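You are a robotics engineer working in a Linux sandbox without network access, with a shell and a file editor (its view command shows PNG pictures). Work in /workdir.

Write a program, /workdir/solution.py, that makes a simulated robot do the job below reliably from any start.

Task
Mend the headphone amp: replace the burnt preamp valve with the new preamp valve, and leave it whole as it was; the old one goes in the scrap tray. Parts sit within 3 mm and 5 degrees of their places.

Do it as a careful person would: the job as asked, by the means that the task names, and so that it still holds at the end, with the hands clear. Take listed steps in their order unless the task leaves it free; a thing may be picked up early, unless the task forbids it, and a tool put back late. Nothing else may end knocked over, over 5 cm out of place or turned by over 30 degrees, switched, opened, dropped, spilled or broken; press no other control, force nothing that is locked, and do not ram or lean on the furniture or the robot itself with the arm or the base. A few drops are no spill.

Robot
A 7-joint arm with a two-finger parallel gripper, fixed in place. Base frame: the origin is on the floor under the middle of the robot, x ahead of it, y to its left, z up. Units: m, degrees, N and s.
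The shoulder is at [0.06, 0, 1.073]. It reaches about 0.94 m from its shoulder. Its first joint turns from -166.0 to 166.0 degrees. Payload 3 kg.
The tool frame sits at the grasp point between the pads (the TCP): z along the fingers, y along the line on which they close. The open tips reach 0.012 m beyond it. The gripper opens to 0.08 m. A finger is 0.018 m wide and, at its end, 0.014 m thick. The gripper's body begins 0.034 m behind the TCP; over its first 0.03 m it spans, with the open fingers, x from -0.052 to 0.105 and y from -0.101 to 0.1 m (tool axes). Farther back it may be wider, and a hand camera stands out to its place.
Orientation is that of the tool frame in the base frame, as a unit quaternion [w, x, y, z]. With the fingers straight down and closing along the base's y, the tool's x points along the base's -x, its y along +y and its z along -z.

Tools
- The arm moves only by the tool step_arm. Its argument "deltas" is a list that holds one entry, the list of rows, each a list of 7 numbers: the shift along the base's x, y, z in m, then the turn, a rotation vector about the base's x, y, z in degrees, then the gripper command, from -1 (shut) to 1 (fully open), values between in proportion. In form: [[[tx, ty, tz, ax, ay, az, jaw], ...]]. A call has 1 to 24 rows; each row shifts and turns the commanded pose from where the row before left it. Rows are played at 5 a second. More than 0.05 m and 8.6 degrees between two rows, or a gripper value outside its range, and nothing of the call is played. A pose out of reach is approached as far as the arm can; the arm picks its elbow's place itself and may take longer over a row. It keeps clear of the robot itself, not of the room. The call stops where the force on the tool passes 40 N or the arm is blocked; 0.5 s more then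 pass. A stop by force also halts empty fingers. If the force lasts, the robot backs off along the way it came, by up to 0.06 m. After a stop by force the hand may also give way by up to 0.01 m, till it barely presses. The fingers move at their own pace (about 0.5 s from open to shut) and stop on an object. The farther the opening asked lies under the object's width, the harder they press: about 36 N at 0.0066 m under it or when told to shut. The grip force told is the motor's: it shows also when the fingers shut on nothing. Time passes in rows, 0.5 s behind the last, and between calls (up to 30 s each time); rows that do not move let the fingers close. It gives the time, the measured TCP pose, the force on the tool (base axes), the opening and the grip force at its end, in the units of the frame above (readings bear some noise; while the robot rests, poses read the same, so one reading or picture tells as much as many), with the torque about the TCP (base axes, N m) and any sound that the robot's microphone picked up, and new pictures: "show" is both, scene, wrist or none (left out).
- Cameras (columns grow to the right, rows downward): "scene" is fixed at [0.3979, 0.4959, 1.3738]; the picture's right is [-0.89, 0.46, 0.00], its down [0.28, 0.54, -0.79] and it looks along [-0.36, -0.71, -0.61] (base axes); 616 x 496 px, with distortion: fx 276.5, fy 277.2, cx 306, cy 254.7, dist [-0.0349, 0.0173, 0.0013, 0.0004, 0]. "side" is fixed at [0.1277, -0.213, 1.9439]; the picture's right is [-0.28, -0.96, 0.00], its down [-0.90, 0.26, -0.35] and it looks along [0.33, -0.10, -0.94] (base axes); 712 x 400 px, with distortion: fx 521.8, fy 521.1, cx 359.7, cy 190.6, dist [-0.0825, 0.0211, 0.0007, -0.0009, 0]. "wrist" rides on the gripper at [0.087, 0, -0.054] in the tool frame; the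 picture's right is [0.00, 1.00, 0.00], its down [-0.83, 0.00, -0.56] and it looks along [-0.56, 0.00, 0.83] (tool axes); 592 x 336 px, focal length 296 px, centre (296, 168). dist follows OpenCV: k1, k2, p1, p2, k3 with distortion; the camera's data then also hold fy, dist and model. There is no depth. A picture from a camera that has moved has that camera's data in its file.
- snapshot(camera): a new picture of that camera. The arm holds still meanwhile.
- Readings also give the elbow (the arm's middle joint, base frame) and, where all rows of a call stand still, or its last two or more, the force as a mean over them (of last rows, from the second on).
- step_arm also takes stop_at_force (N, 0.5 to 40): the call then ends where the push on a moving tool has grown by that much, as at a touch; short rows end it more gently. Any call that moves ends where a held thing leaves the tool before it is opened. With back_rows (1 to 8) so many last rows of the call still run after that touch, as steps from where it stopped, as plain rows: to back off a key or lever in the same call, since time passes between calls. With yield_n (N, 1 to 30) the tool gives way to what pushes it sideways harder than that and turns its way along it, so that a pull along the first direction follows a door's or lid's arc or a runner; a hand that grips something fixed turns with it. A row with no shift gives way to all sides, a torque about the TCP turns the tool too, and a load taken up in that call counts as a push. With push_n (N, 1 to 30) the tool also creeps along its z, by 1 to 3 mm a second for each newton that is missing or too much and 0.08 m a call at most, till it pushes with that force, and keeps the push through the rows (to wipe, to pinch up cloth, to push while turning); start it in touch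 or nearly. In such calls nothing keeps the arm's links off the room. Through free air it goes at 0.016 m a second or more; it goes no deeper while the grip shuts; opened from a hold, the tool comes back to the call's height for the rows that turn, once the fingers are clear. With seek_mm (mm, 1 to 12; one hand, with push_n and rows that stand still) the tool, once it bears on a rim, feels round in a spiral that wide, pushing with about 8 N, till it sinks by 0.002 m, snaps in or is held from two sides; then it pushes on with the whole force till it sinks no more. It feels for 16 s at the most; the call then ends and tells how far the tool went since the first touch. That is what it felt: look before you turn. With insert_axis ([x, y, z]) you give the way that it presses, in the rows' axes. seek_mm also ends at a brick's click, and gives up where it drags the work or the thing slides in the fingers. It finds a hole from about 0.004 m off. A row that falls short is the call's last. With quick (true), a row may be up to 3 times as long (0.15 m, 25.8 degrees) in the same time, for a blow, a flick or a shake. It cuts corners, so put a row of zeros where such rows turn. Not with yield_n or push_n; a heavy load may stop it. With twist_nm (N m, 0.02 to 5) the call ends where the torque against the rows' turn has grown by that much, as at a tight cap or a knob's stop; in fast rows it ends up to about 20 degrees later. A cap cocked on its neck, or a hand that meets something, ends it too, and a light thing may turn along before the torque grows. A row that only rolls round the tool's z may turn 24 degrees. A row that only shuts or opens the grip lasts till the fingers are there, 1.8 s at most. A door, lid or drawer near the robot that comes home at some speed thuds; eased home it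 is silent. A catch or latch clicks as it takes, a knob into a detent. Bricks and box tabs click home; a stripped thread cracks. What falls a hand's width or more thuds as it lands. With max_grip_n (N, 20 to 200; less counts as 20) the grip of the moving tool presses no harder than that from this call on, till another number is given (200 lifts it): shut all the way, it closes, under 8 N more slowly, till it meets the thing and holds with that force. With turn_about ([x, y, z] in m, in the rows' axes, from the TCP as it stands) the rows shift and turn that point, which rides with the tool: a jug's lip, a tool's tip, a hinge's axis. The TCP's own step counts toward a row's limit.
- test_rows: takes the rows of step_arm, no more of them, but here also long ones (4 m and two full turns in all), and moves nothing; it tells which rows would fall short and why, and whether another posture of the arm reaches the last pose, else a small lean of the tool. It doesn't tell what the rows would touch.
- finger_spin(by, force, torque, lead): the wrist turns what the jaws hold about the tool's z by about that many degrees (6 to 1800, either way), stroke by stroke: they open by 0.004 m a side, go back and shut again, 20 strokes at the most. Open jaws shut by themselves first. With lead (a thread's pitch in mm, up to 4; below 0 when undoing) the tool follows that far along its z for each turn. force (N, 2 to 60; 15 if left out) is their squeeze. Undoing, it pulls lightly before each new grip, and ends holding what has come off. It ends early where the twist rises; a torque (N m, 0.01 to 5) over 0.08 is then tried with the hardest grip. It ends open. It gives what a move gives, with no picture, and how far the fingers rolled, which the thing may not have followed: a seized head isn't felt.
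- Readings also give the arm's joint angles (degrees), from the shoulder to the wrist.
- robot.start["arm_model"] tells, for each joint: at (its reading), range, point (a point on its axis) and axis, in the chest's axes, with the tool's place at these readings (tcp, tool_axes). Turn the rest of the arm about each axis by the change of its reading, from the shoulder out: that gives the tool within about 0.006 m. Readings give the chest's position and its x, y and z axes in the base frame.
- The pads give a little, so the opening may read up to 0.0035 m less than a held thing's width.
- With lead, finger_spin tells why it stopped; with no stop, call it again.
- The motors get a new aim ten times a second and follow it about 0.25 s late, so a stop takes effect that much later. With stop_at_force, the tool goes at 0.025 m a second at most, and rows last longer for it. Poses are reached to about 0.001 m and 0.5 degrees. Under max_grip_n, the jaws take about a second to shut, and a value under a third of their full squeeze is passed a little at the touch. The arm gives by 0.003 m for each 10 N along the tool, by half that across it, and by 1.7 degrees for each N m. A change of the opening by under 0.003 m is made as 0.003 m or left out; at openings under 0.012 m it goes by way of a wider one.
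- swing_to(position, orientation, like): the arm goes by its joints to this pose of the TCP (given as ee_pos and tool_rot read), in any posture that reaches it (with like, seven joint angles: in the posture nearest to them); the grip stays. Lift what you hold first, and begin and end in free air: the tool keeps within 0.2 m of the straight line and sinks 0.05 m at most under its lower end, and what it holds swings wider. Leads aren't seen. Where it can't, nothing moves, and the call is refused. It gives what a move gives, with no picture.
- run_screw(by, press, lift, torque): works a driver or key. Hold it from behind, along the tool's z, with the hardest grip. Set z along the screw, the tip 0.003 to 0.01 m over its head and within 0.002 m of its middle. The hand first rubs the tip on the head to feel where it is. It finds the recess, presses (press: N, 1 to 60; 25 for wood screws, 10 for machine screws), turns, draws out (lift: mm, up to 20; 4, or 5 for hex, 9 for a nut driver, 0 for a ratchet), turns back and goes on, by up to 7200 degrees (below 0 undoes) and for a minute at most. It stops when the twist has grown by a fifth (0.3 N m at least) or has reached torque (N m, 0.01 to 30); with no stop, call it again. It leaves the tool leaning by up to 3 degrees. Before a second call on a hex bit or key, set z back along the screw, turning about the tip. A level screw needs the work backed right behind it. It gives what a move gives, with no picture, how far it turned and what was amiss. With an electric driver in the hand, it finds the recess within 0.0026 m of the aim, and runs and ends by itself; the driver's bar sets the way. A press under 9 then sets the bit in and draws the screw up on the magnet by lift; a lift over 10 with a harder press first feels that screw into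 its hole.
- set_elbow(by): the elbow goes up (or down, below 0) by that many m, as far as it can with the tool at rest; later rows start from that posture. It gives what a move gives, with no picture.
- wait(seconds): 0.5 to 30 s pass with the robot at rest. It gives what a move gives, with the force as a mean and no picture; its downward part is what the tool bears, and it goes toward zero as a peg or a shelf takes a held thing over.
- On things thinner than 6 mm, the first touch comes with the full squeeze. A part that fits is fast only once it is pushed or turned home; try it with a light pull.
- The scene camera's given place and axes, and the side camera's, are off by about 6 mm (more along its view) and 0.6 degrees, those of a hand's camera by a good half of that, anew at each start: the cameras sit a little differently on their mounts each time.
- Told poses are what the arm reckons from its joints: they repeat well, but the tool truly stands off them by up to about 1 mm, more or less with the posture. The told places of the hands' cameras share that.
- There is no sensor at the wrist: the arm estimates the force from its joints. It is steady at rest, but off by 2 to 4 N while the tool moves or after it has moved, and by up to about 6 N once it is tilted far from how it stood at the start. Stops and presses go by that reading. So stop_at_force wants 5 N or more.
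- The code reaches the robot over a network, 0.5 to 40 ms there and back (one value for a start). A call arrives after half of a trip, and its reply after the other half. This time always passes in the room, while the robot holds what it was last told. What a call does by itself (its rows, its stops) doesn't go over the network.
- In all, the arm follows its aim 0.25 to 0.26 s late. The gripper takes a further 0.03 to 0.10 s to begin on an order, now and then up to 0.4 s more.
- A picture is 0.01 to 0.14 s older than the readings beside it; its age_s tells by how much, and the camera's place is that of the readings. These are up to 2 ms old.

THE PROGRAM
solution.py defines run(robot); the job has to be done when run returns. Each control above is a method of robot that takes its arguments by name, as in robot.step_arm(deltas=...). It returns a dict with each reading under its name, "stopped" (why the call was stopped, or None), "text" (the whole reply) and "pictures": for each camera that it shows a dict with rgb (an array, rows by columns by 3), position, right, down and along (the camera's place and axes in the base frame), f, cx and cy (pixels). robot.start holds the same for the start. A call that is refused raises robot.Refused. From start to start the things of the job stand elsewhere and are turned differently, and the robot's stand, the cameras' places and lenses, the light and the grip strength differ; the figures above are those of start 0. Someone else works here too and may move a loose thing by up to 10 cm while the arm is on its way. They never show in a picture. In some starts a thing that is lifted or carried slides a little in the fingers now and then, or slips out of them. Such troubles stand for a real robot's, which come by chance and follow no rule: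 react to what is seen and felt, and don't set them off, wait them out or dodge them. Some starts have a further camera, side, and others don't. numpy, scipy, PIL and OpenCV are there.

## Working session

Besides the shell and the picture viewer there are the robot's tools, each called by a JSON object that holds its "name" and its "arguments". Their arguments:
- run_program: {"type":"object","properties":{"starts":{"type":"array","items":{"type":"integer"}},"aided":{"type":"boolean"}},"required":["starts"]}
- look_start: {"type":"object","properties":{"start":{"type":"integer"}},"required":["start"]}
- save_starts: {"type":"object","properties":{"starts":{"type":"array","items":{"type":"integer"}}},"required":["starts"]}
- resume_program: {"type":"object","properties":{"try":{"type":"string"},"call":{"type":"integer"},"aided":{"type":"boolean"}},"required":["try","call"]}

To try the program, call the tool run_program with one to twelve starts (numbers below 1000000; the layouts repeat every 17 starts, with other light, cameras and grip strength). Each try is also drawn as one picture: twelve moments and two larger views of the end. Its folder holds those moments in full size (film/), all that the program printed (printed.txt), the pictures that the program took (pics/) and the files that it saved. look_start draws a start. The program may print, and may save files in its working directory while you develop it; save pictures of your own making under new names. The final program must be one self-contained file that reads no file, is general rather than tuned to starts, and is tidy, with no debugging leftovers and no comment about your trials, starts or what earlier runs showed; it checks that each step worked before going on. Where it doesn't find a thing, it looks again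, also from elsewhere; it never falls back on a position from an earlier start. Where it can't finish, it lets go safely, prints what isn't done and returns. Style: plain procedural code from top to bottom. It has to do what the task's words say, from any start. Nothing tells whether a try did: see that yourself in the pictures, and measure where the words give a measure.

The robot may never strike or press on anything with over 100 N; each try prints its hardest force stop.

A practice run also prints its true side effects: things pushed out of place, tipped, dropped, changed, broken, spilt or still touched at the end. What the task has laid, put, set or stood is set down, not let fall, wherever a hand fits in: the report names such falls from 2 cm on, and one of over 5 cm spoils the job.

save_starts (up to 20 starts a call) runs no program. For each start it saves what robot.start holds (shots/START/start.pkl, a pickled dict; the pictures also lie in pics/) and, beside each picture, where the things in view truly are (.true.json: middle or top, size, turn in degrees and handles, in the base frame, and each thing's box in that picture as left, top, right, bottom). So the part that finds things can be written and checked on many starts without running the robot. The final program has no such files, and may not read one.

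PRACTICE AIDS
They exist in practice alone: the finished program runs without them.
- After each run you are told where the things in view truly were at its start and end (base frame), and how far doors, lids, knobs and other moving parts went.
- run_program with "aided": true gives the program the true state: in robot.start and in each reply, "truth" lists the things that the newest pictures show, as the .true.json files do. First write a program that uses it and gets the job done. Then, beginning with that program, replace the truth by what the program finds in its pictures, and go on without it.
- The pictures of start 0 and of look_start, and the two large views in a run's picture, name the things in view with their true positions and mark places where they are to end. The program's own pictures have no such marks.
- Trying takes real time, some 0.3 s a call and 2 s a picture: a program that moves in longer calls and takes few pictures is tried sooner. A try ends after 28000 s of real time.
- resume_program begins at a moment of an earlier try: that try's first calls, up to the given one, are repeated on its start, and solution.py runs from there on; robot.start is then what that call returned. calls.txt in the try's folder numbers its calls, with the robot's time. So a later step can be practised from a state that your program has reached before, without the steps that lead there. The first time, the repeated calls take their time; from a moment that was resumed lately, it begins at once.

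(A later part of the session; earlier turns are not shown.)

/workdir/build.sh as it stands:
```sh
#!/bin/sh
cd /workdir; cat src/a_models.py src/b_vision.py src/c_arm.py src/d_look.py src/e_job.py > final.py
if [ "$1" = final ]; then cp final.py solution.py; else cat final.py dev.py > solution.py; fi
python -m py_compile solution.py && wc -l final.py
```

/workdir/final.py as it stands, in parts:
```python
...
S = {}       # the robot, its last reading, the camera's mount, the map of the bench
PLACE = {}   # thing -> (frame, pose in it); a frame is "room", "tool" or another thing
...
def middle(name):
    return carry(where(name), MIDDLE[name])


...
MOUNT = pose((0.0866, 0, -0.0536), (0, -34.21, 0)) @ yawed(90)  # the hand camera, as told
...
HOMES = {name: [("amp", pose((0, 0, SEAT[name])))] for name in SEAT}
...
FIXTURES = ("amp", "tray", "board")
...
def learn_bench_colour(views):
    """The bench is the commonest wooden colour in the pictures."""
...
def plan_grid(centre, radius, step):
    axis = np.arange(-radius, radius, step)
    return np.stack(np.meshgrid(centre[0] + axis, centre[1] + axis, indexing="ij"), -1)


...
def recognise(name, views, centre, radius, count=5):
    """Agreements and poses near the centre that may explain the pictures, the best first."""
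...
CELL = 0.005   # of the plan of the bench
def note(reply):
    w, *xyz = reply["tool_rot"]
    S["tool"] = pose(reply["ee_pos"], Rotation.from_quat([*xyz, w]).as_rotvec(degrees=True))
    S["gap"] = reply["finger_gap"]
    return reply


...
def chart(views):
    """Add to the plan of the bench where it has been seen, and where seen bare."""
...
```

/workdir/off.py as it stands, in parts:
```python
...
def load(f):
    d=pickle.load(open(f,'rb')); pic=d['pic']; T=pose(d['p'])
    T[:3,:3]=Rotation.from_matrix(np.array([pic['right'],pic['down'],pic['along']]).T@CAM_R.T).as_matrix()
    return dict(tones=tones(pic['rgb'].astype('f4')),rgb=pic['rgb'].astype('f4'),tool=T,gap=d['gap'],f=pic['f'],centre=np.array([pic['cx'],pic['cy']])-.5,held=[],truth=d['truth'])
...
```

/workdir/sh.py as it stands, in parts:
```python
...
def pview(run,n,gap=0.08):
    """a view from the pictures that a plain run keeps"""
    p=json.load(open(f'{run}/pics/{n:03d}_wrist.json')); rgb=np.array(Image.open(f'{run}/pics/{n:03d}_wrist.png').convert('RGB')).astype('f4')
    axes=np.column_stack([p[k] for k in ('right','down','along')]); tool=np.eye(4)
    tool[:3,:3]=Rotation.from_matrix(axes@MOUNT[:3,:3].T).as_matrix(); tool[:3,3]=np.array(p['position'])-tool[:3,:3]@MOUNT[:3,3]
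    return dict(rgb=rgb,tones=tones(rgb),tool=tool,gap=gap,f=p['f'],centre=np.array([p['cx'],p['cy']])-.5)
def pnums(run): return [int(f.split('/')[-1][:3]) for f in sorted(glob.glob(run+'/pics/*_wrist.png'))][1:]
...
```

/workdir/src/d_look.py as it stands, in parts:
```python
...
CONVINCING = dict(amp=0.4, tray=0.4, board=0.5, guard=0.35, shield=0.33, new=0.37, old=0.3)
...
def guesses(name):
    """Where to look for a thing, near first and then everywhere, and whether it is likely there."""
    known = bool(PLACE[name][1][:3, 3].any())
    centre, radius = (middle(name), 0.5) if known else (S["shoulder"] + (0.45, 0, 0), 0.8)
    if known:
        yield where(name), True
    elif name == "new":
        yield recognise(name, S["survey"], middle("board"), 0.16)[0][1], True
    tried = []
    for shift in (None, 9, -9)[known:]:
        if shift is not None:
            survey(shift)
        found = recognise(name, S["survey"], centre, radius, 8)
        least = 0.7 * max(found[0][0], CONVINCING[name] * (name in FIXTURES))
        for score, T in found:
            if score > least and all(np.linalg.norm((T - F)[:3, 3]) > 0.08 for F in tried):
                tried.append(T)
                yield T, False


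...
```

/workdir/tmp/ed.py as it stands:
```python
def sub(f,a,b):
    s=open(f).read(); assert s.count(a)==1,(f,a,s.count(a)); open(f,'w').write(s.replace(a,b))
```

```bash
cd /workdir; cat src/e_job.py
```

```text
# ---------------------------------------------------------------- planning a move

PLAY = 0.008  # how much wider than a thing the fingers open
# The height at which a round part is held, and its radius.
GRIP = dict(shield=(0.061, 0.0156), old=(0.046, 0.0105), new=(0.046, 0.0105))


def hold(height, tilt=0, back=0):
    """The tool's pose in a thing's frame: at this height, leaning and set back from its axis."""
    return pose((-back, 0, height), (0, 180 - tilt, 0))


def slanted_hold(name, tilt, down):
    """A hold on a round part that keeps the hand off the bench whether the part lies or stands."""
    top, radius = GRIP[name]
    return hold(top - down, tilt, 0.0175 - radius)


def width(name, grasp):
    if name == "guard":
        return 0.0432 if abs(grasp[0, 1]) > 0.5 else 0.0116
    across, length = (0.0312, 0.066) if name == "shield" else (0.021, 0.06)
    return length if abs(grasp[2, 1]) > 0.5 else across


def grasps(name, place):
    """Ways to hold a thing, the easiest first, each with a cost.

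    From the top, or slanted to stand it up; just to lay it down, also across or by its ends.
    """
    if name == "guard":
        return ([(0, yawed(a) @ hold(0.107)) for a in (0, 180)]
                + [(3 + abs(tilt - 45) / 45, yawed(a) @ hold(0.107, tilt))
                   for tilt in (45, 60, 0, 90, 105) for a in (90, 270)])
    top, radius = GRIP[name]
    ways = [(0, yawed(a) @ hold(top)) for a in range(0, 360, 30 if name == "shield" else 360)]
    ways += [(2 + 50 * down, slanted_hold(name, tilt, down))
             for tilt in (40, 45, 50) for down in (0.004, 0.011)]
    if place not in ("lying", "tray"):
        return sorted(ways, key=first)
    for tilt, height, shallow, turn in itertools.product(
            (65, 90, 115, 135), np.arange(0.007, top + 0.008, 0.0035), (0, 0.002, 0.004), (0, 180)):
        slant, along = abs(tilt - 90), abs(height - top / 2 - 0.005)
        back = max(0, 0.0145 + slant / 8000 - radius) + shallow
        if slant < 30 or height < 0.015:
            ways.append((2 + slant / 20 + 5000 * along ** 2 + 700 * shallow,
                         hold(height, tilt, back) @ yawed(turn)))
    for aside, shallow, turn in itertools.product((0, -0.004, 0.004), (0, 0.002), (90, 270)):
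        across = hold(0.033 if name == "shield" else 0.03, 90, 0.004 + shallow)
        ways.append((6 + 200 * abs(aside) + 700 * shallow, across @ pose((0, aside, 0)) @ yawed(turn)))
    return sorted(ways, key=first)


def spun(name):
    """The poses of a round thing that differ only by a spin, the first with its y axis level."""
    T = where(name)
    if name == "guard" or (name == "shield" and lean(T) < 30):
        return [T]
    level = heading(-T[2, :2]) if lean(T) > 30 else 0
    return [T @ yawed(level + a) for a in range(0, 360, 15)]


def work_centre():
    return np.mean([middle("amp"), middle("board")], axis=0)


def putting_costs(name, goals, grasp):
    """For each goal that the hand has room for: a cost, the wrist's angle and the goal.

    The hand had best lean toward the work.
    """
    costs = []
    for goal in goals:
        tool = goal @ grasp
        cost = awkwardness(tool, width(name, grasp) + PLAY, name)
        if np.isfinite(cost):
            outward = -tool[:2, 2] @ unit((goal[:3, 3] - work_centre())[:2])
            costs.append((cost + outward, wrist_angle(tool), goal))
    return costs


def first_with_room(name, choices, grasp):
    """The putting costs for the first of several sets of goals that the hand has room for."""
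    return next(filter(None, (putting_costs(name, goals, grasp) for goals in choices)), [])


def best_goal(costs, tool):
    """The cost of, and the goal at, the easiest putting down for a hand that comes from this pose."""
    wrist = wrist_angle(tool)
    return min(((cost + abs(angle - wrist) / 150, goal) for cost, angle, goal in costs),
               key=first, default=(np.inf, None))


def plan(name, place):
    """The cost, the thing's pose and the grasp of the best way to take it for this place."""
    best, choices = (np.inf, None, None), goals_for(name, place)
    for cost, grasp in grasps(name, place):
        if cost + 2 > best[0]:
            break
        opening = width(name, grasp) + PLAY
        picks = [(cost + awkwardness(T @ grasp, opening, name), T) for T in spun(name)]
        picks = [pick for pick in picks if pick[0] < best[0]]
        costs = first_with_room(name, choices, grasp) if picks else []
        for pick, T in picks:
            best = min(best, (pick + best_goal(costs, T @ grasp)[0], T, grasp), key=first)
    return best


def porch(T):
    """A pose over the socket, drawn out level to just beyond the amp's front."""
    return pose(where("amp")[:3, :3] @ (0, -0.085, 0)) @ T


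def free_spots(name):
    """Places on the bare bench with room around them, those near the thing and the work first."""
    def apart(point):
        return np.linalg.norm(S["plan"] - point[:2], axis=2)

    free = S["bare"] & (relief(set(PLACE) - {name}) == 0)
    for spot in S["shunned"] + [porch(where("amp"))[:3, 3]]:
        free &= apart(spot) > 0.02
    room = cv2.distanceTransform(np.uint8(free), cv2.DIST_L2, 5) * CELL
    merit = (np.minimum(room, 0.14 if name == "guard" else 0.1) - 2 * beside_work(S["plan"])
             - 0.7 * np.abs(apart(S["shoulder"]) - 0.57).clip(0.11) - 0.12 * apart(middle(name)))
    merit[room < np.ptp(POINTS[name], axis=0).max() / 2 + 0.015] = -np.inf
    while merit.max() > -0.4:
        spot = S["plan"][np.unravel_index(merit.argmax(), merit.shape)]
        merit[apart(spot) < 0.04] = -np.inf
        yield pose((*spot, 0))


def goals_for(name, place):
    """Sets of poses in which a thing may be put at a place; on the bench, one set per free spot."""
    turns = [yawed(a) for a in range(0, 360, 15)]
    if place == "amp":
        return [[where("amp") @ HOMES[name][0][1] @ T for T in (turns if name == "new" else turns[:1])]]
    if place == "board":
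        return [[where("board") @ HOLDER @ T for T in turns]]
    if place == "tray":
        stances = [resting(name, (0, tilt, 0), 0.004) for tilt in (40, 90)]
        return [[where("tray") @ T @ stance for T in turns for stance in stances]]
    side = 90 * np.sign(where(name)[2, 1])
    if name == "guard":
        lying, slanted = (side, 0, 0), yawed(-side) @ hold(0.107, 45)
    else:
        lying, slanted = (0, 90, 0), slanted_hold(name, 40, 0.011)
    stance = resting(name, (0, 0, 0) if place == "aside" else lying)
    needs = [(grasps(name, place)[0][1], 3)] if place == "aside" else []
    if place == "lying" or lean(where(name)) > 30:
        needs.append((slanted, 7))
    choices = []
    for spot in free_spots(name):
        goals = [spot @ T @ stance for T in turns]
        for grasp, limit in needs:
            costs = putting_costs(name, goals, grasp)
            least = min(map(first, costs), default=limit)
            goals = [goal for cost, _, goal in costs
                     if least < limit and (place == "aside" or cost < least + 1)]
        choices += [goals] if goals else []
        if len(choices) == 4:
            break
    return choices


def slides(name):
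    """Level shifts that take a thing past the others to the bare bench, the roomiest first."""
    others = [(n, where(n)) for n in PLACE if n != name]
    points, found = wires([(name, where(name))]), []
    for bearing, length in itertools.product(range(0, 360, 15), (0.06, 0.1)):
        shift = carry(yawed(bearing), (length, 0, 0))
        rooms = [distance_to(others, points + share * shift, 0.1) for share in np.linspace(0, 1, 9)]
        if min(rooms) > min(rooms[0], 0.004) - 0.002 and S["bare"][cells(points + shift)].all():
            found.append((length / 3 - rooms[-1], shift))
    return [shift for _, shift in sorted(found, key=first)]


def pinches(name):
    """Poses and openings of the hand that straddle a round thing at any angle, the easiest first."""
    axis, found = where(name)[:3, 2], []
    for along, yaw, tilt in itertools.product((-0.014, -0.007, 0, 0.007, 0.014), range(0, 360, 8),
                                              range(-40, 31, 10)):
        tool = pose(middle(name) + along * axis) @ yawed(yaw) @ hold(0, tilt)
        sunk = TABLE + over_bench(name) - wires(hand_at(tool, 0.08))[:, 2].min()
        tool = raised(tool, max(sunk + 0.0025, 0))
        skew = abs(tool[:3, 1] @ axis)
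        opening = min(0.08, 0.012 + 2 * GRIP[name][1] + 0.07 * skew)
        cost = awkwardness(tool, opening) + 2 * skew + 60 * abs(along)
        if np.isfinite(cost):
            found.append((cost, tool, opening))
    return sorted(found, key=first)


def plan_slide(name):
    """The hand's pose, opening and last pose for sliding a round thing out of a tight spot."""
    if name in ROUND and PLACE[name][0] == "room":
        for (_, tool, opening), shift in itertools.product(pinches(name)[:10], slides(name)):
            end = pose(shift - over_bench(name) * UP) @ tool
            if (np.isfinite(awkwardness(end, opening, name))
                    and np.isfinite(awkwardness(pose(shift / 2) @ tool, opening, name))):
                return tool, opening, end
    doubt(name)
    raise Trouble(f"the hand has no room to take the {TITLE[name]}")


# ---------------------------------------------------------------- taking and putting

def line_up(tool):
    """Bring the tool exactly to a pose that it is close to."""
    for _ in range(2):
        if not close(S["tool"], tool, 0.0003, 0.3):
            glide(tool)


def feel_down(tool, step):
    """Lower the tool toward a pose; a touch counts once it comes again at the same height."""
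    for _ in range(4):
        before = S["tool"][2, 3]
        stopped = glide(tool, step=step, stop_at_force=7)
        check_hold()
        if not stopped or before - S["tool"][2, 3] < 0.002 or (S["tool"] - tool)[2, 3] < 0.004:
            break
        step = min(step, 0.003)
    return (S["tool"] - tool)[2, 3] < 0.004


def reach_for(name, tool):
    """Lower the empty hand gently; a pose at which it meets something is avoided from then on."""
    if not feel_down(tool, 0.01):
        S["bumps"].append(tool)
        doubt(name)
        raise Trouble(f"the hand met something on the way to the {TITLE[name]}")


def take(name, T, grasp):
    """Grip a thing, which is at pose T, and lift it."""
    frame = PLACE[name][0]
    PLACE[name] = (frame, inv(where(frame)) @ T)
    rise = carry(T, POINTS[name])[:, 2].max() + 0.04 - (T @ grasp)[2, 3]
    while not room_around(hand_at(raised(T @ grasp, rise), 0.08), name, 0.004):
        rise += 0.01
    S["width"] = width(name, grasp)
    travel(raised(T @ grasp, max(rise, SLOW_BELOW - (T @ grasp)[2, 3])))
    reach_for(name, raised(T @ grasp, rise))
    still_there(frame if frame in ("amp", "board") else name, photograph())
    tool = where(name) @ grasp
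    set_jaws(S["width"] + PLAY)
    line_up(raised(tool, rise))
    reach_for(name, tool)
    set_jaws(0)
    if abs(S["gap"] - S["width"] + 0.001) > 0.0035:
        doubt(name)
        set_jaws(max(S["gap"], S["width"]) + PLAY)
        raise Trouble(f"the fingers did not close on the {TITLE[name]}")
    over_socket = np.linalg.norm((where(name) - where("amp"))[:2, 3]) < 0.03
    in_hand = inv(S["tool"]) @ where(name)
    in_hand[1, 3] -= carry(in_hand, (0, 0, grasp[2, 3]))[1]
    PLACE[name] = ("tool", in_hand)
    lift = HEADROOM[name] if over_socket else 0.02
    stopped = glide(raised(S["tool"], lift), step=0.01, stop_at_force=25)
    check_hold()
    if stopped:
        let_go(name)
        raise Trouble(f"the {TITLE[name]} does not come free")
    if over_socket:
        ferry(porch(S["tool"]), over_deck=True)


def slide_clear(name):
    """Pinch a thing that can't be taken properly where it lies, and slide it into the open."""
    tool, opening, end = plan_slide(name)
    travel(raised(tool, SLOW_BELOW - tool[2, 3]))
    set_jaws(opening)
    reach_for(name, tool)
    set_jaws(0)
    if S["gap"] > 0.005:
        glide(raised(end, (tool - end)[2, 3] + 0.002), step=0.005, stop_at_force=12)
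        feel_down(raised(S["tool"], (end - S["tool"])[2, 3]), 0.005)
        PLACE[name] = ("room", S["tool"] @ inv(tool) @ where(name))
    doubt(name)
    set_jaws(opening)
    glide(raised(S["tool"], 0.04), step=0.01)


def let_go(name):
    PLACE[name] = ("room", where(name))
    S["unsure"].add(name)
    set_jaws(S["width"] + PLAY)
    glide(raised(S["tool"], 0.04), step=0.01)


def push_home(tool, force):
    """Push the held part straight down into its seat; if it bears on the rim, feel for the hole."""
    for attempt in range(3):
        short = (S["tool"] - tool)[2, 3]
        if short > 0.012 or (short < 0.0015 and (attempt or force < 10)):
            break
        if attempt == 1 and short > 0.0055:
            play(still(5), push_n=9, seek_mm=4, insert_axis=[0, 0, -1])
        glide(raised(S["tool"], -short - force / 1100), step=0.002, stop_at_force=force + 3 * attempt)
        check_hold()


def lower(name, place, tool):
    """Lower the held thing to its place, pushing it home in a seat; tells whether it got there."""
    if feel_down(raised(tool, 0.012), 0.01):
        glide(raised(tool, -0.002), step=0.002, stop_at_force=6)
        check_hold()
    if place in ("amp", "board"):
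        push_home(tool, 22 if (name, place) == ("new", "amp") else 8)
    return (S["tool"] - tool)[2, 3] < (0.004 if place in ("amp", "board") else 0.01)


def put(name, place):
    """Carry the held thing to a place, set it down and let go."""
    frame = place if place in FIXTURES else "room"
    costs = first_with_room(name, goals_for(name, place), inv(PLACE[name][1]))
    cost, goal = best_goal(costs, S["tool"])
    if np.isinf(cost):
        S["bound for"] = "aside" if place == "amp" and name in COVERS else "lying"
        raise Trouble(f"the hand has no room to put the {TITLE[name]} down")
    goal = inv(where(frame)) @ goal

    def tool():
        return where(frame) @ goal @ inv(PLACE[name][1])

    def look():
        view = photograph()
        check_hold()
        check_in_fingers(name, view)
        if frame != "room":
            still_there(frame, view)

    rise = HEADROOM[name] if place == "amp" else 0.035
    if place == "amp" and np.linalg.norm((tool() - S["tool"])[:2, 3]) > 0.02:
        ferry(porch(raised(tool(), rise)))
        look()
    ferry(raised(tool(), rise), over_deck=place == "amp")
    for _ in range(2):
        look()
        line_up(raised(tool(), max(rise, (S["tool"] - tool())[2, 3])))
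        if lower(name, place, tool()):
            let_go(name)
            if place == "aside" and lean(S["tool"]) > 165:
                S["unsure"].remove(name)
            return
        glide(raised(S["tool"], rise), step=0.01)
    if frame == "room":
        S["shunned"].append(goal[:2, 3])
    else:
        S["unsure"].add(frame)
        S["bound for"] = "aside" if name in COVERS else "lying"
    raise Trouble(f"the {TITLE[name]} does not go down into place")


def ways_toward(name, place):
    """A move, then moves that ease it: to a free spot first, or a loose neighbour out of the way."""
    yield name, place
    if name in COVERS and place == "amp":
        yield name, "aside"
    if name in ROUND or lean(where(name)) > 30:
        S["shunned"] += [middle(name)] * (S["side moves"] > 0)
        yield name, "lying"
    for cover in COVERS:
        near = distance_to([(cover, where(cover))], middle(name)[None], 1) < 0.13
        if near and cover != name and PLACE[cover][0] == "room" and S["side moves"] < 3:
            S["shunned"].append(middle(cover))
            doubt(name)
            yield cover, "aside"


def choose_way(name, place):
    """The best plan, with its thing and place, for this move or for a side move that eases it.

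    The more side moves have just been made, the more awkward the direct move may be.
    """
    plans = []
    for way in ways_toward(name, place):
        plans.append((*plan(*way), way))
        if plans[-1][0] < 13 + 10 * S["side moves"]:
            break
    cost, T, grasp, way = min(plans, key=first)
    S["side moves"] = 0 if way == (name, place) else S["side moves"] + 1
    return cost, T, grasp, way


def move(name, place):
    """Take a thing to a place, or do what brings that nearer."""
    if not held():
        cost, T, grasp, (name, S["bound for"]) = choose_way(name, place)
        if np.isinf(cost):
            return slide_clear(name)
        take(name, T, grasp)
    put(name, S["bound for"])


# ---------------------------------------------------------------- the job

ENDS = (("old", "tray"), ("new", "amp"), ("shield", "amp"), ("guard", "amp"))


def undone():
    return [(name, place) for name, place in ENDS if PLACE[name][0] != place]


def next_move():
    """The next thing to move and its place, from where everything is now."""
    if held():
        return held(), S["bound for"]
    name, place = undone()[0]
    for cover in COVERS:
        if cover == name:
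            break
        if lean(where(cover)) > 10 or where(cover)[2, 3] > TABLE + 0.004:
            name, place = cover, "aside"
            break
    if lean(where("new")) > 30 and (PLACE["guard"][0] == "amp" or name in VALVES):
        return "new", "board"
    return name, "aside" if place == "amp" and lean(where(name)) > 30 else place


def withdraw():
    """Set down whatever is still held, and take the hand up."""
    name = held()
    if name:
        try:
            put(name, "aside" if name in COVERS else "lying")
        except (Trouble, S["robot"].Refused):
            if held():
                glide(raised(S["tool"], -over_bench(name)), step=0.005, stop_at_force=6)
                let_go(name)
    glide(at_cruise(S["tool"]))


def run(robot):
    start = note(robot.start)
    arm = {key: np.array(value) for key, value in start["arm_model"].items()}
    chest = np.array(start["chest position"])
    bench = plan_grid((0.4, 0), 0.9, CELL)
    S.update(robot=robot, arm=arm, chest=chest, shoulder=chest + arm["point"][1], mount=MOUNT,
             jaw=1.0, plan=bench, chart=np.zeros(bench.shape, np.float32),
             unsure={*FIXTURES, "new"}, shunned=[], bumps=[])
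    S["side moves"] = 0
    PLACE.update({name: ("room", np.eye(4)) for name in (*FIXTURES, "new")})
    PLACE.update({name: HOMES[name][0] for name in ("old", "shield", "guard")})
    setbacks = 0  # in a row
    for _ in range(40):
        try:
            if "survey" not in S:
                survey()
            for name in (*FIXTURES, "guard", "shield", "old", "new"):
                if name in S["unsure"] and (not held() or name == S["bound for"]):
                    locate(name)
            if not undone():
                break
            move(*next_move())
            setbacks = 0
        except (Trouble, robot.Refused) as trouble:
            print(f"Setback: {trouble}.")
            setbacks += 1
            if setbacks > 7:
                break
    withdraw()
    for name, place in undone():
        print(f"Not done: the {TITLE[name]} is not in its place at the {TITLE[place]}.")
    if not undone():
        print("The amp is mended.")
```

```bash
cd /workdir; ls runs/028_start17 runs/028_start17/pics | head -60; cat runs/028_start17/printed.txt | head; cat dev.py | head -60; ls tmp/*.py | head -80
```

```text
runs/028_start17:
calls.txt
film
film.png
pics
printed.txt
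solution.py

runs/028_start17/pics:
000_scene.json
000_scene.png
000_side.json
000_side.png
000_wrist.json
000_wrist.png
003_wrist.json
003_wrist.png
007_wrist.json
007_wrist.png
011_wrist.json
011_wrist.png
014_wrist.json
014_wrist.png
018_wrist.json
018_wrist.png
022_wrist.json
022_wrist.png
025_wrist.json
025_wrist.png
029_wrist.json
029_wrist.png
033_wrist.json
033_wrist.png
037_wrist.json
037_wrist.png
040_wrist.json
040_wrist.png
044_wrist.json
044_wrist.png
047_wrist.json
047_wrist.png
051_wrist.json
051_wrist.png
055_wrist.json
055_wrist.png


# ================================================================ practice only
import pickle, sys, time, traceback
np.set_printoptions(precision=1, suppress=True, linewidth=200)
LOG = open('log.txt', 'w')
def log(*a):
    print(f"[{S.get('t',0):6.1f} c{S.get('calls',0)}]", *a, file=LOG, flush=True)
TRUE_NAME = dict(guard='valve guard', shield='valve shield', new='new preamp valve', old='burnt preamp valve', amp='headphone amp')
def _note(reply, f=note):
    S['t'] = reply['t']; S['reply'] = reply; S['calls'] = S.get('calls', -1) + 1
    if reply.get('stopped'): log('   STOP', reply['stopped'][:110].replace('the force on the tool changed by as much as was asked','touch').split('; the comm')[0], 'z', reply['ee_pos'][2], 'F', reply['force'], 'gap', reply['finger_gap'])
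    if reply.get('sound'): log('   SOUND', reply['sound'])
    return f(reply)
note = _note
def _photo(f=photograph):
    v = f(); n = S['n'] = S.get('n', -1) + 1; v['n'] = n
    if S['t'] > 1100 + 200 * S.get('drops', 0): raise RuntimeError('too long')
    v['truth'] = S['reply'].get('truth'); S['last view'] = v
    d = {k: x for k, x in v.items() if k not in ('tones', 'rgb')}; d['rgb'] = v['rgb'].astype('u1')
    d['PLACE'] = dict(PLACE); d['mount'] = S['mount']; d['bench'] = S.get('bench colour')
    pickle.dump(d, open(f'v{n:03d}.pkl', 'wb'))
    return v
photograph = _photo
def terr(name, views):
    for v in views[::-1]:
        for t in v.get('truth') or []:
            if t['name'] == TRUE_NAME.get(name) and name != 'amp':
                T = where(name, v['tool']); c = carry(T, (0, 0, dict(guard=.0555, shield=.033).get(name, .030)))
                return f"err {(c - t['centre']) * 1000} lean {lean(T):.1f}/{t['tilt']}"
    return ''
def _agree(name, views, slack, *a, f=agreement, **k):
    b = where(name); r = f(name, views, slack, *a, **k)
    if not S.get('quiet'):
        log('  agree', name, [v['n'] for v in views], f'{r:.2f} col {colour_match(name, views):.2f} moved', (carry(where(name), MIDDLE[name]) - carry(b, MIDDLE[name])) * 1000, turn_between(b, where(name)), terr(name, views))
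    return r
agreement = _agree
def _rec(name, views, *a, f=recognise, **k):
    S['quiet'] = True; r = f(name, views, *a, **k); S['quiet'] = False
    log('  recognise', name, [v['n'] for v in views], [(round(s, 2), *np.rint(carry(T, MIDDLE[name]) * 1000).astype(int).tolist()) for s, T in r[:4]])
    return r
recognise = _rec
def _cif(name, view, f=check_in_fingers):
    b = PLACE[name][1]; S['quiet'] = True; f(name, view); a = PLACE[name]; sc = agreement(name, [view], (.001,) * 6, (2,)); PLACE[name] = a; S['quiet'] = False; d = a[1] @ inv(b)
    log('  in hand', name, view['n'], f'{sc:.2f}', d[:3, 3] * 1000, f'{turn_between(np.eye(4), d)[1]:.1f}', terr(name, [view]))
check_in_fingers = _cif
def _locate(name, f=locate):
    log('locate', name); f(name); log('  found', name, PLACE[name][0], middle(name) * 1000, f'lean {lean(where(name)):.1f} yaw {heading(where(name)[:3,0]):.1f}')
    if name == 'amp': log('  mount', (inv(MOUNT) @ S['mount'])[:3, 3] * 1000, turn_between(np.eye(4), inv(MOUNT) @ S['mount']) * 10)
locate = _locate
def _plan(name, place, f=plan):
    t = time.process_time(); r = f(name, place)
    log('  plan', name, place, f'{r[0]:.1f} {time.process_time() - t:.1f}s', *([r[2][:3, 3] * 1000, f'tilt {180 - lean(r[2]):.0f} hand {180 - lean(r[1] @ r[2]):.0f}', posture(r[1] @ r[2])[0].round()] if r[1] is not None else []))
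    return r
plan = _plan
def state(): return f"tcp {S['tool'][:3,3]*1000} F {S['reply']['force']} gap {S['gap']} gf {S['reply']['gripper_force']} J {np.rint(S['reply']['joint angles']).astype(int)}"
def _take(name, *a, f=take):
    log('take', name); f(name, *a); log('  lifted', state())
take = _take
def _put(name, place, f=put):
tmp/cap.py
tmp/cap2.py
tmp/d1.py
tmp/d2.py
tmp/d3.py
tmp/d4.py
tmp/d5.py
tmp/d6.py
tmp/deck.py
tmp/e1.py
tmp/e2.py
tmp/e3.py
tmp/e4.py
tmp/e5.py
tmp/e6.py
tmp/e7.py
tmp/e8.py
tmp/e9.py
tmp/ed.py
tmp/expo.py
tmp/ghost.py
tmp/ghost2.py
tmp/ghost3.py
tmp/jit.py
tmp/mc.py
tmp/mkcache.py
tmp/pol.py
tmp/r48.py
tmp/r48b.py
tmp/r48c.py
tmp/r62.py
tmp/sheet48.py
tmp/showfail.py
tmp/spin.py
tmp/tidy.py
```

```bash
cd /workdir; ls shots; ls shots/0/pics; python -c "
import json
for t in json.load(open('shots/0/pics/000_scene.true.json')): print(t)
" | cut -c1-300; cat tmp/jit.py
```

```text
0
1
10
11
12
13
14
15
16
2
3
4
5
6
7
8
9
000_scene.json
000_scene.png
000_scene.true.json
000_side.json
000_side.png
000_side.true.json
000_wrist.json
000_wrist.png
000_wrist.true.json
time_s
things
exec(open('sh.py').read())
rng=np.random.default_rng(1)
def look(name,views,T):
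    PLACE[name]=('room',T); aim=middle(name)
    if 'best_match' in globals(): return best_match(name,views)
    scored=[weigh(name,views,T)]
    if scored[0][0]<CONVINCING[name]+.12:
        scored+=[weigh(name,views,where(f)@h) for f,h in HOMES[name]]+recognise(name,views,aim,.25)
    return max(scored,key=first)
tags=[f[10:-4] for f in sorted(glob.glob('tmp/cache/*.pkl'))]
for tag in tags[int(sys.argv[1])::2]:
    d=cached(tag); vs=[pview('runs/'+tag,n) for n in d['left'][:3]]; chart(vs); out=[]
    for k in range(3):
        T=d['guess'][0][1]; p=pose(carry(T,MIDDLE['new']))
        T=p@pose(rng.normal(size=3)*(.003,.003,.001)*k,rng.normal(size=3)*6*k)@inv(p)@T
        out.append(look('new',vs,T))
    best=max(out,key=first)[1]
    print(tag,*[f'{s:.2f}' for s,T in out],'dev',*[f"{np.abs(carry(T,[(0,0,0),(0,0,.055)])-carry(best,[(0,0,0),(0,0,.055)])).max()*1000:.1f}" for s,T in out],flush=True)
```

```bash
cd /workdir; python -c "
import json
for t in json.load(open('shots/0/pics/000_scene.true.json'))['things']: print(t)
" | cut -c1-300; ./build.sh final; awk 'length>104' final.py
cat > tmp/surv5.py <<'EOF'
exec(open('sh.py').read())
import time
runs=sorted(glob.glob('runs/028_start*')+glob.glob('runs/029_start*'))
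def truth(start):
    out={}
    for f in glob.glob(f'shots/{start%17}/pics/*.true.json'):
        for t in json.load(open(f))['things']: out[t['name']]=t
    return out
for run in runs[int(sys.argv[1])::2]:
    start=int(run.split('start')[1]); tr=truth(start)
    st=pickle.load(open('shots/0/start.pkl','rb')); note(st); S.pop('bench colour',None); S.pop('survey',None)
    S['arm']={k: np.array(v) for k,v in st["arm_model"].items()}; S['chest']=np.array(st['chest position']); S['shoulder']=S['chest']+S['arm']['point'][1]
    S['plan']=plan_grid((0.4,0),0.9,CELL); S['chart']=np.zeros(S['plan'].shape,'f4'); S['shunned']=[]; S['bumps']=[]; S['unsure']={*FIXTURES,'new'}; S['side moves']=0; S['mount']=MOUNT
    nums=pnums(run)
    for k in range(3):
        PLACE.clear(); PLACE.update({name: ("room", np.eye(4)) for name in (*FIXTURES, "new")}); PLACE.update({name: HOMES[name][0] for name in ("old", "shield", "guard")})
        S['survey']=[pview(run,n) for n in nums[5*k:5*k+5]]
        if k==0: learn_bench_colour(S['survey'])
        chart(S['survey']); line=[]
        for name in FIXTURES:
            found=recognise(name,S['survey'],S['shoulder']+(.45,0,0),.8,8)
            T0=found[0][1]; PLACE[name]=('room',T0)
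            other=[s for s,T in found if np.linalg.norm((T-T0)[:2,3])>.1]
            line.append(f"{name} {found[0][0]:.2f} ({middle(name)[0]:.2f},{middle(name)[1]:.2f}) next {max(other,default=0):.2f}")
        print(start,k,' | '.join(line),flush=True)
    print('   truth',{n[:12]:np.round(t.get('centre',t.get('top'))[:2],2).tolist() for n,t in tr.items() if any(w in n for w in ('amp','tray','board'))},flush=True)
EOF
export OMP_NUM_THREADS=1; (timeout 570 python tmp/surv5.py 0 > tmp/s0.txt 2>&1 &) ; timeout 570 python tmp/surv5.py 1 > tmp/s1.txt 2>&1; sleep 3; cat tmp/s0.txt tmp/s1.txt
```

```text
{'name': 'headphone amp', 'centre': [0.478, -0.61, 0.786], 'size': [0.216, 0.143, 0.092], 'yaw': -132.0, 'tilt': 0, 'foot_top_z': [0.74, 0.832], 'box': [133, 206, 197, 253]}
{'name': 'valve shield', 'centre': [0.463, -0.596, 0.823], 'size': [0.031, 0.031, 0.066], 'yaw': -132.0, 'tilt': 0, 'foot_top_z': [0.79, 0.856], 'box': [162, 211, 175, 229]}
{'name': 'valve guard', 'centre': [0.463, -0.596, 0.845], 'size': [0.175, 0.056, 0.111], 'yaw': -132.0, 'tilt': 0, 'foot_top_z': [0.79, 0.901], 'box': [142, 196, 190, 239]}
{'name': 'power valve', 'centre': [0.497, -0.558, 0.829], 'size': [0.027, 0.026, 0.076], 'yaw': -132.0, 'tilt': 0, 'foot_top_z': [0.791, 0.867], 'box': [155, 216, 165, 233]}
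{'name': 'power valve', 'centre': [0.428, -0.635, 0.829], 'size': [0.027, 0.026, 0.076], 'yaw': -132.0, 'tilt': 0, 'foot_top_z': [0.791, 0.867], 'box': [171, 204, 182, 221]}
{'name': 'new preamp valve', 'centre': [0.569, -0.161, 0.758], 'size': [0.022, 0.021, 0.06], 'yaw': 12.0, 'tilt': 97, 'foot_top_z': [0.742, 0.774], 'box': [143, 311, 155, 326]}
{'name': 'scrap tray inside', 'top': [0.559, -0.051, 0.744], 'size': [0.102, 0.092], 'yaw': -89.0}
1594 final.py
17 0 amp 0.55 (0.47,-0.61) next 0.09 | tray 0.55 (0.56,-0.06) next 0.04 | board 0.57 (0.54,-0.20) next 0.18
17 1 amp 0.52 (0.47,-0.61) next 0.12 | tray 0.61 (0.55,-0.06) next 0.06 | board 0.59 (0.54,-0.20) next 0.23
17 2 amp 0.51 (0.47,-0.61) next 0.08 | tray 0.63 (0.55,-0.06) next 0.03 | board 0.60 (0.54,-0.20) next 0.31
   truth {'headphone am': [0.48, -0.61], 'new preamp v': [0.57, -0.16], 'scrap tray i': [0.56, -0.05]}
19 0 amp 0.37 (0.68,0.04) next 0.00 | tray 0.63 (0.45,0.50) next 0.07 | board 0.47 (0.53,0.41) next 0.20
19 1 amp 0.38 (0.68,0.04) next 0.00 | tray 0.52 (0.45,0.50) next 0.05 | board 0.44 (0.53,0.41) next 0.13
19 2 amp 0.39 (0.68,0.04) next 0.00 | tray 0.63 (0.45,0.51) next 0.06 | board 0.57 (0.53,0.41) next 0.08
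   truth {'headphone am': [0.69, 0.04], 'new preamp v': [0.59, 0.44], 'scrap tray i': [0.46, 0.51], 'valve board': [0.54, 0.42], 'scrap tray': [0.46, 0.51]}
21 0 amp 0.58 (0.60,-0.45) next 0.09 | tray 0.48 (0.61,0.04) next 0.04 | board 0.71 (0.58,-0.09) next 0.17
21 1 amp 0.61 (0.60,-0.46) next 0.05 | tray 0.65 (0.61,0.04) next 0.04 | board 0.69 (0.58,-0.09) next 0.12
21 2 amp 0.55 (0.60,-0.45) next 0.08 | tray 0.59 (0.61,0.04) next 0.05 | board 0.74 (0.58,-0.09) next 0.21
   truth {'headphone am': [0.6, -0.45], 'new preamp v': [0.55, -0.18], 'burnt preamp': [0.59, -0.43], 'scrap tray i': [0.61, 0.04], 'scrap tray': [0.61, 0.04], 'valve board': [0.58, -0.09]}
23 0 amp 0.45 (0.58,-0.39) next 0.04 | tray 0.48 (0.62,-0.01) next 0.04 | board 0.46 (0.63,-0.14) next 0.12
23 1 amp 0.45 (0.58,-0.39) next 0.03 | tray 0.61 (0.62,-0.00) next 0.04 | board 0.50 (0.63,-0.15) next 0.06
23 2 amp 0.45 (0.58,-0.38) next 0.04 | tray 0.46 (0.62,-0.01) next 0.02 | board 0.52 (0.63,-0.15) next 0.18
   truth {'headphone am': [0.58, -0.38], 'new preamp v': [0.62, -0.12], 'burnt preamp': [0.56, -0.37], 'scrap tray i': [0.62, -0.0]}
25 0 amp 0.48 (0.80,0.17) next 0.00 | tray 0.77 (0.45,0.46) next 0.05 | board 0.58 (0.55,0.35) next 0.24
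25 1 amp 0.40 (0.80,0.17) next 0.10 | tray 0.62 (0.46,0.46) next 0.06 | board 0.55 (0.55,0.35) next 0.25
25 2 amp 0.44 (0.80,0.17) next 0.11 | tray 0.81 (0.45,0.46) next 0.05 | board 0.59 (0.55,0.35) next 0.26
   truth {'headphone am': [0.8, 0.17], 'new preamp v': [0.56, 0.39], 'burnt preamp': [0.78, 0.16], 'scrap tray i': [0.46, 0.45]}
27 0 amp 0.38 (0.83,0.12) next 0.00 | tray 0.55 (0.47,0.45) next 0.05 | board 0.45 (0.54,0.35) next 0.17
27 1 amp 0.40 (0.83,0.12) next 0.00 | tray 0.50 (0.47,0.45) next 0.05 | board 0.39 (0.54,0.35) next 0.21
27 2 amp 0.41 (0.83,0.12) next 0.00 | tray 0.61 (0.47,0.46) next 0.05 | board 0.51 (0.54,0.35) next 0.19
   truth {'headphone am': [0.83, 0.11], 'new preamp v': [0.57, 0.34], 'scrap tray i': [0.47, 0.45], 'scrap tray': [0.47, 0.45], 'valve board': [0.55, 0.35]}
31 0 amp 0.46 (0.63,0.30) next 0.00 | tray 0.53 (0.40,0.53) next 0.00 | board 0.63 (0.47,0.42) next 0.27
31 1 amp 0.51 (0.63,0.30) next 0.00 | tray 0.51 (0.40,0.53) next 0.00 | board 0.67 (0.47,0.42) next 0.24
31 2 amp 0.43 (0.63,0.30) next 0.14 | tray 0.62 (0.40,0.53) next 0.00 | board 0.67 (0.47,0.42) next 0.29
   truth {'headphone am': [0.64, 0.3], 'new preamp v': [0.45, 0.41], 'scrap tray i': [0.4, 0.54]}
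33 0 amp 0.49 (0.76,0.05) next 0.00 | tray 0.65 (0.59,0.49) next 0.04 | board 0.61 (0.65,0.38) next 0.07
33 1 amp 0.51 (0.76,0.05) next 0.00 | tray 0.59 (0.59,0.50) next 0.05 | board 0.66 (0.65,0.38) next 0.06
18 0 amp 0.57 (0.81,0.12) next 0.10 | tray 0.66 (0.42,0.55) next 0.00 | board 0.73 (0.52,0.45) next 0.18
18 1 amp 0.55 (0.81,0.12) next 0.00 | tray 0.72 (0.42,0.55) next 0.08 | board 0.73 (0.52,0.45) next 0.12
18 2 amp 0.60 (0.81,0.12) next 0.00 | tray 0.74 (0.42,0.55) next 0.05 | board 0.75 (0.52,0.45) next 0.10
   truth {'headphone am': [0.8, 0.12], 'new preamp v': [0.5, 0.49], 'burnt preamp': [0.78, 0.12], 'scrap tray i': [0.41, 0.55], 'valve board': [0.51, 0.45]}
20 0 amp 0.34 (0.48,-0.51) next 0.05 | tray 0.36 (0.56,-0.13) next 0.04 | board 0.38 (0.54,-0.24) next 0.09
20 1 amp 0.33 (0.48,-0.51) next 0.06 | tray 0.41 (0.56,-0.12) next 0.02 | board 0.41 (0.54,-0.24) next 0.17
20 2 amp 0.29 (0.47,-0.51) next 0.04 | tray 0.35 (0.56,-0.12) next 0.00 | board 0.35 (0.54,-0.24) next 0.25
   truth {'headphone am': [0.47, -0.5], 'new preamp v': [0.5, -0.25], 'burnt preamp': [0.45, -0.5], 'scrap tray i': [0.55, -0.12], 'valve board': [0.54, -0.24], 'scrap tray': [0.55, -0.12]}
22 0 amp 0.34 (0.50,-0.40) next 0.00 | tray 0.36 (0.55,0.10) next 0.00 | board 0.46 (0.60,-0.04) next 0.36
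22 1 amp 0.59 (0.49,-0.40) next 0.00 | tray 0.47 (0.55,0.10) next 0.00 | board 0.41 (0.60,-0.04) next 0.22
22 2 amp 0.45 (0.50,-0.40) next 0.00 | tray 0.41 (0.55,0.10) next 0.00 | board 0.45 (0.60,-0.04) next 0.26
   truth {'headphone am': [0.49, -0.4], 'new preamp v': [0.55, -0.03], 'burnt preamp': [0.48, -0.42], 'scrap tray i': [0.55, 0.1], 'valve board': [0.6, -0.04]}
24 0 amp 0.54 (0.77,0.21) next 0.00 | tray 0.71 (0.40,0.45) next 0.00 | board 0.72 (0.51,0.38) next 0.22
24 1 amp 0.45 (0.77,0.21) next 0.10 | tray 0.72 (0.40,0.45) next 0.06 | board 0.67 (0.51,0.38) next 0.10
24 2 amp 0.48 (0.77,0.21) next 0.12 | tray 0.76 (0.40,0.45) next 0.00 | board 0.71 (0.52,0.38) next 0.16
   truth {'headphone am': [0.77, 0.21], 'new preamp v': [0.48, 0.45], 'burnt preamp': [0.75, 0.2], 'scrap tray i': [0.4, 0.45], 'valve board': [0.51, 0.38], 'scrap tray': [0.4, 0.45]}
26 0 amp 0.35 (0.74,-0.01) next 0.00 | tray 0.63 (0.50,0.42) next 0.06 | board 0.51 (0.60,0.33) next 0.26
26 1 amp 0.39 (0.74,-0.01) next 0.00 | tray 0.45 (0.50,0.42) next 0.09 | board 0.51 (0.60,0.33) next 0.16
26 2 amp 0.39 (0.74,-0.00) next 0.00 | tray 0.74 (0.50,0.43) next 0.04 | board 0.46 (0.60,0.33) next 0.22
   truth {'headphone am': [0.74, -0.01], 'new preamp v': [0.58, 0.34], 'scrap tray i': [0.5, 0.42]}
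29 0 amp 0.42 (0.74,-0.03) next 0.00 | tray 0.61 (0.50,0.49) next 0.00 | board 0.67 (0.59,0.38) next 0.22
29 1 amp 0.50 (0.74,-0.03) next 0.10 | tray 0.58 (0.50,0.48) next 0.05 | board 0.66 (0.59,0.38) next 0.25
29 2 amp 0.44 (0.74,-0.03) next 0.00 | tray 0.53 (0.50,0.48) next 0.00 | board 0.66 (0.59,0.38) next 0.23
   truth {'headphone am': [0.74, -0.03], 'new preamp v': [0.58, 0.4], 'scrap tray i': [0.5, 0.49]}
32 0 amp 0.42 (0.54,-0.57) next 0.07 | tray 0.38 (0.61,0.04) next 0.00 | board 0.44 (0.59,-0.09) next 0.14
32 1 amp 0.44 (0.54,-0.57) next 0.04 | tray 0.35 (0.61,0.05) next 0.00 | board 0.38 (0.59,-0.09) next 0.10
32 2 amp 0.43 (0.54,-0.57) next 0.06 | tray 0.35 (0.61,0.04) next 0.03 | board 0.40 (0.59,-0.09) next 0.16
   truth {'headphone am': [0.54, -0.57], 'new preamp v': [0.64, -0.12], 'burnt preamp': [0.53, -0.55], 'scrap tray i': [0.6, 0.04], 'valve board': [0.58, -0.09]}
62 0 amp 0.26 (0.65,-0.46) next 0.08 | tray 0.41 (0.57,-0.11) next 0.00 | board 0.37 (0.58,-0.25) next 0.15
62 1 amp 0.35 (0.66,-0.46) next 0.09 | tray 0.46 (0.57,-0.11) next 0.05 | board 0.38 (0.59,-0.25) next 0.15
62 2 amp 0.22 (0.64,-0.47) next 0.07 | tray 0.49 (0.57,-0.12) next 0.06 | board 0.31 (0.59,-0.25) next 0.26
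   truth {'headphone am': [0.65, -0.46], 'new preamp v': [0.53, -0.24], 'scrap tray i': [0.56, -0.11]}
```

```bash
cd /workdir; cat tmp/ed.py; python - <<'EOF'
exec(open('tmp/ed.py').read())
sub('src/d_look.py', 'least = 0.7 * max(found[0][0], CONVINCING[name] * (name in FIXTURES))', 'least = max(0.7 * found[0][0], 0.45 * CONVINCING[name] * (name in FIXTURES))')
EOF
grep -n "least = " src/d_look.py; ./build.sh final
sed -e "s#^runs=.*#runs=['runs/029_start64']#" tmp/surv5.py > tmp/surv5b.py; OMP_NUM_THREADS=1 python tmp/surv5b.py 0
```

```text
def sub(f,a,b):
    s=open(f).read(); assert s.count(a)==1,(f,a,s.count(a)); open(f,'w').write(s.replace(a,b))
127:        least = max(0.7 * found[0][0], 0.45 * CONVINCING[name] * (name in FIXTURES))
1594 final.py
64 0 amp 0.44 (0.69,-0.43) next 0.05 | tray 0.53 (0.57,-0.06) next 0.00 | board 0.49 (0.60,-0.20) next 0.22
64 1 amp 0.46 (0.69,-0.43) next 0.10 | tray 0.53 (0.57,-0.06) next 0.00 | board 0.48 (0.60,-0.20) next 0.25
64 2 amp 0.42 (0.69,-0.44) next 0.10 | tray 0.51 (0.57,-0.06) next 0.00 | board 0.44 (0.60,-0.20) next 0.27
   truth {'headphone am': [0.68, -0.43], 'new preamp v': [0.55, -0.22], 'scrap tray i': [0.56, -0.06]}
```

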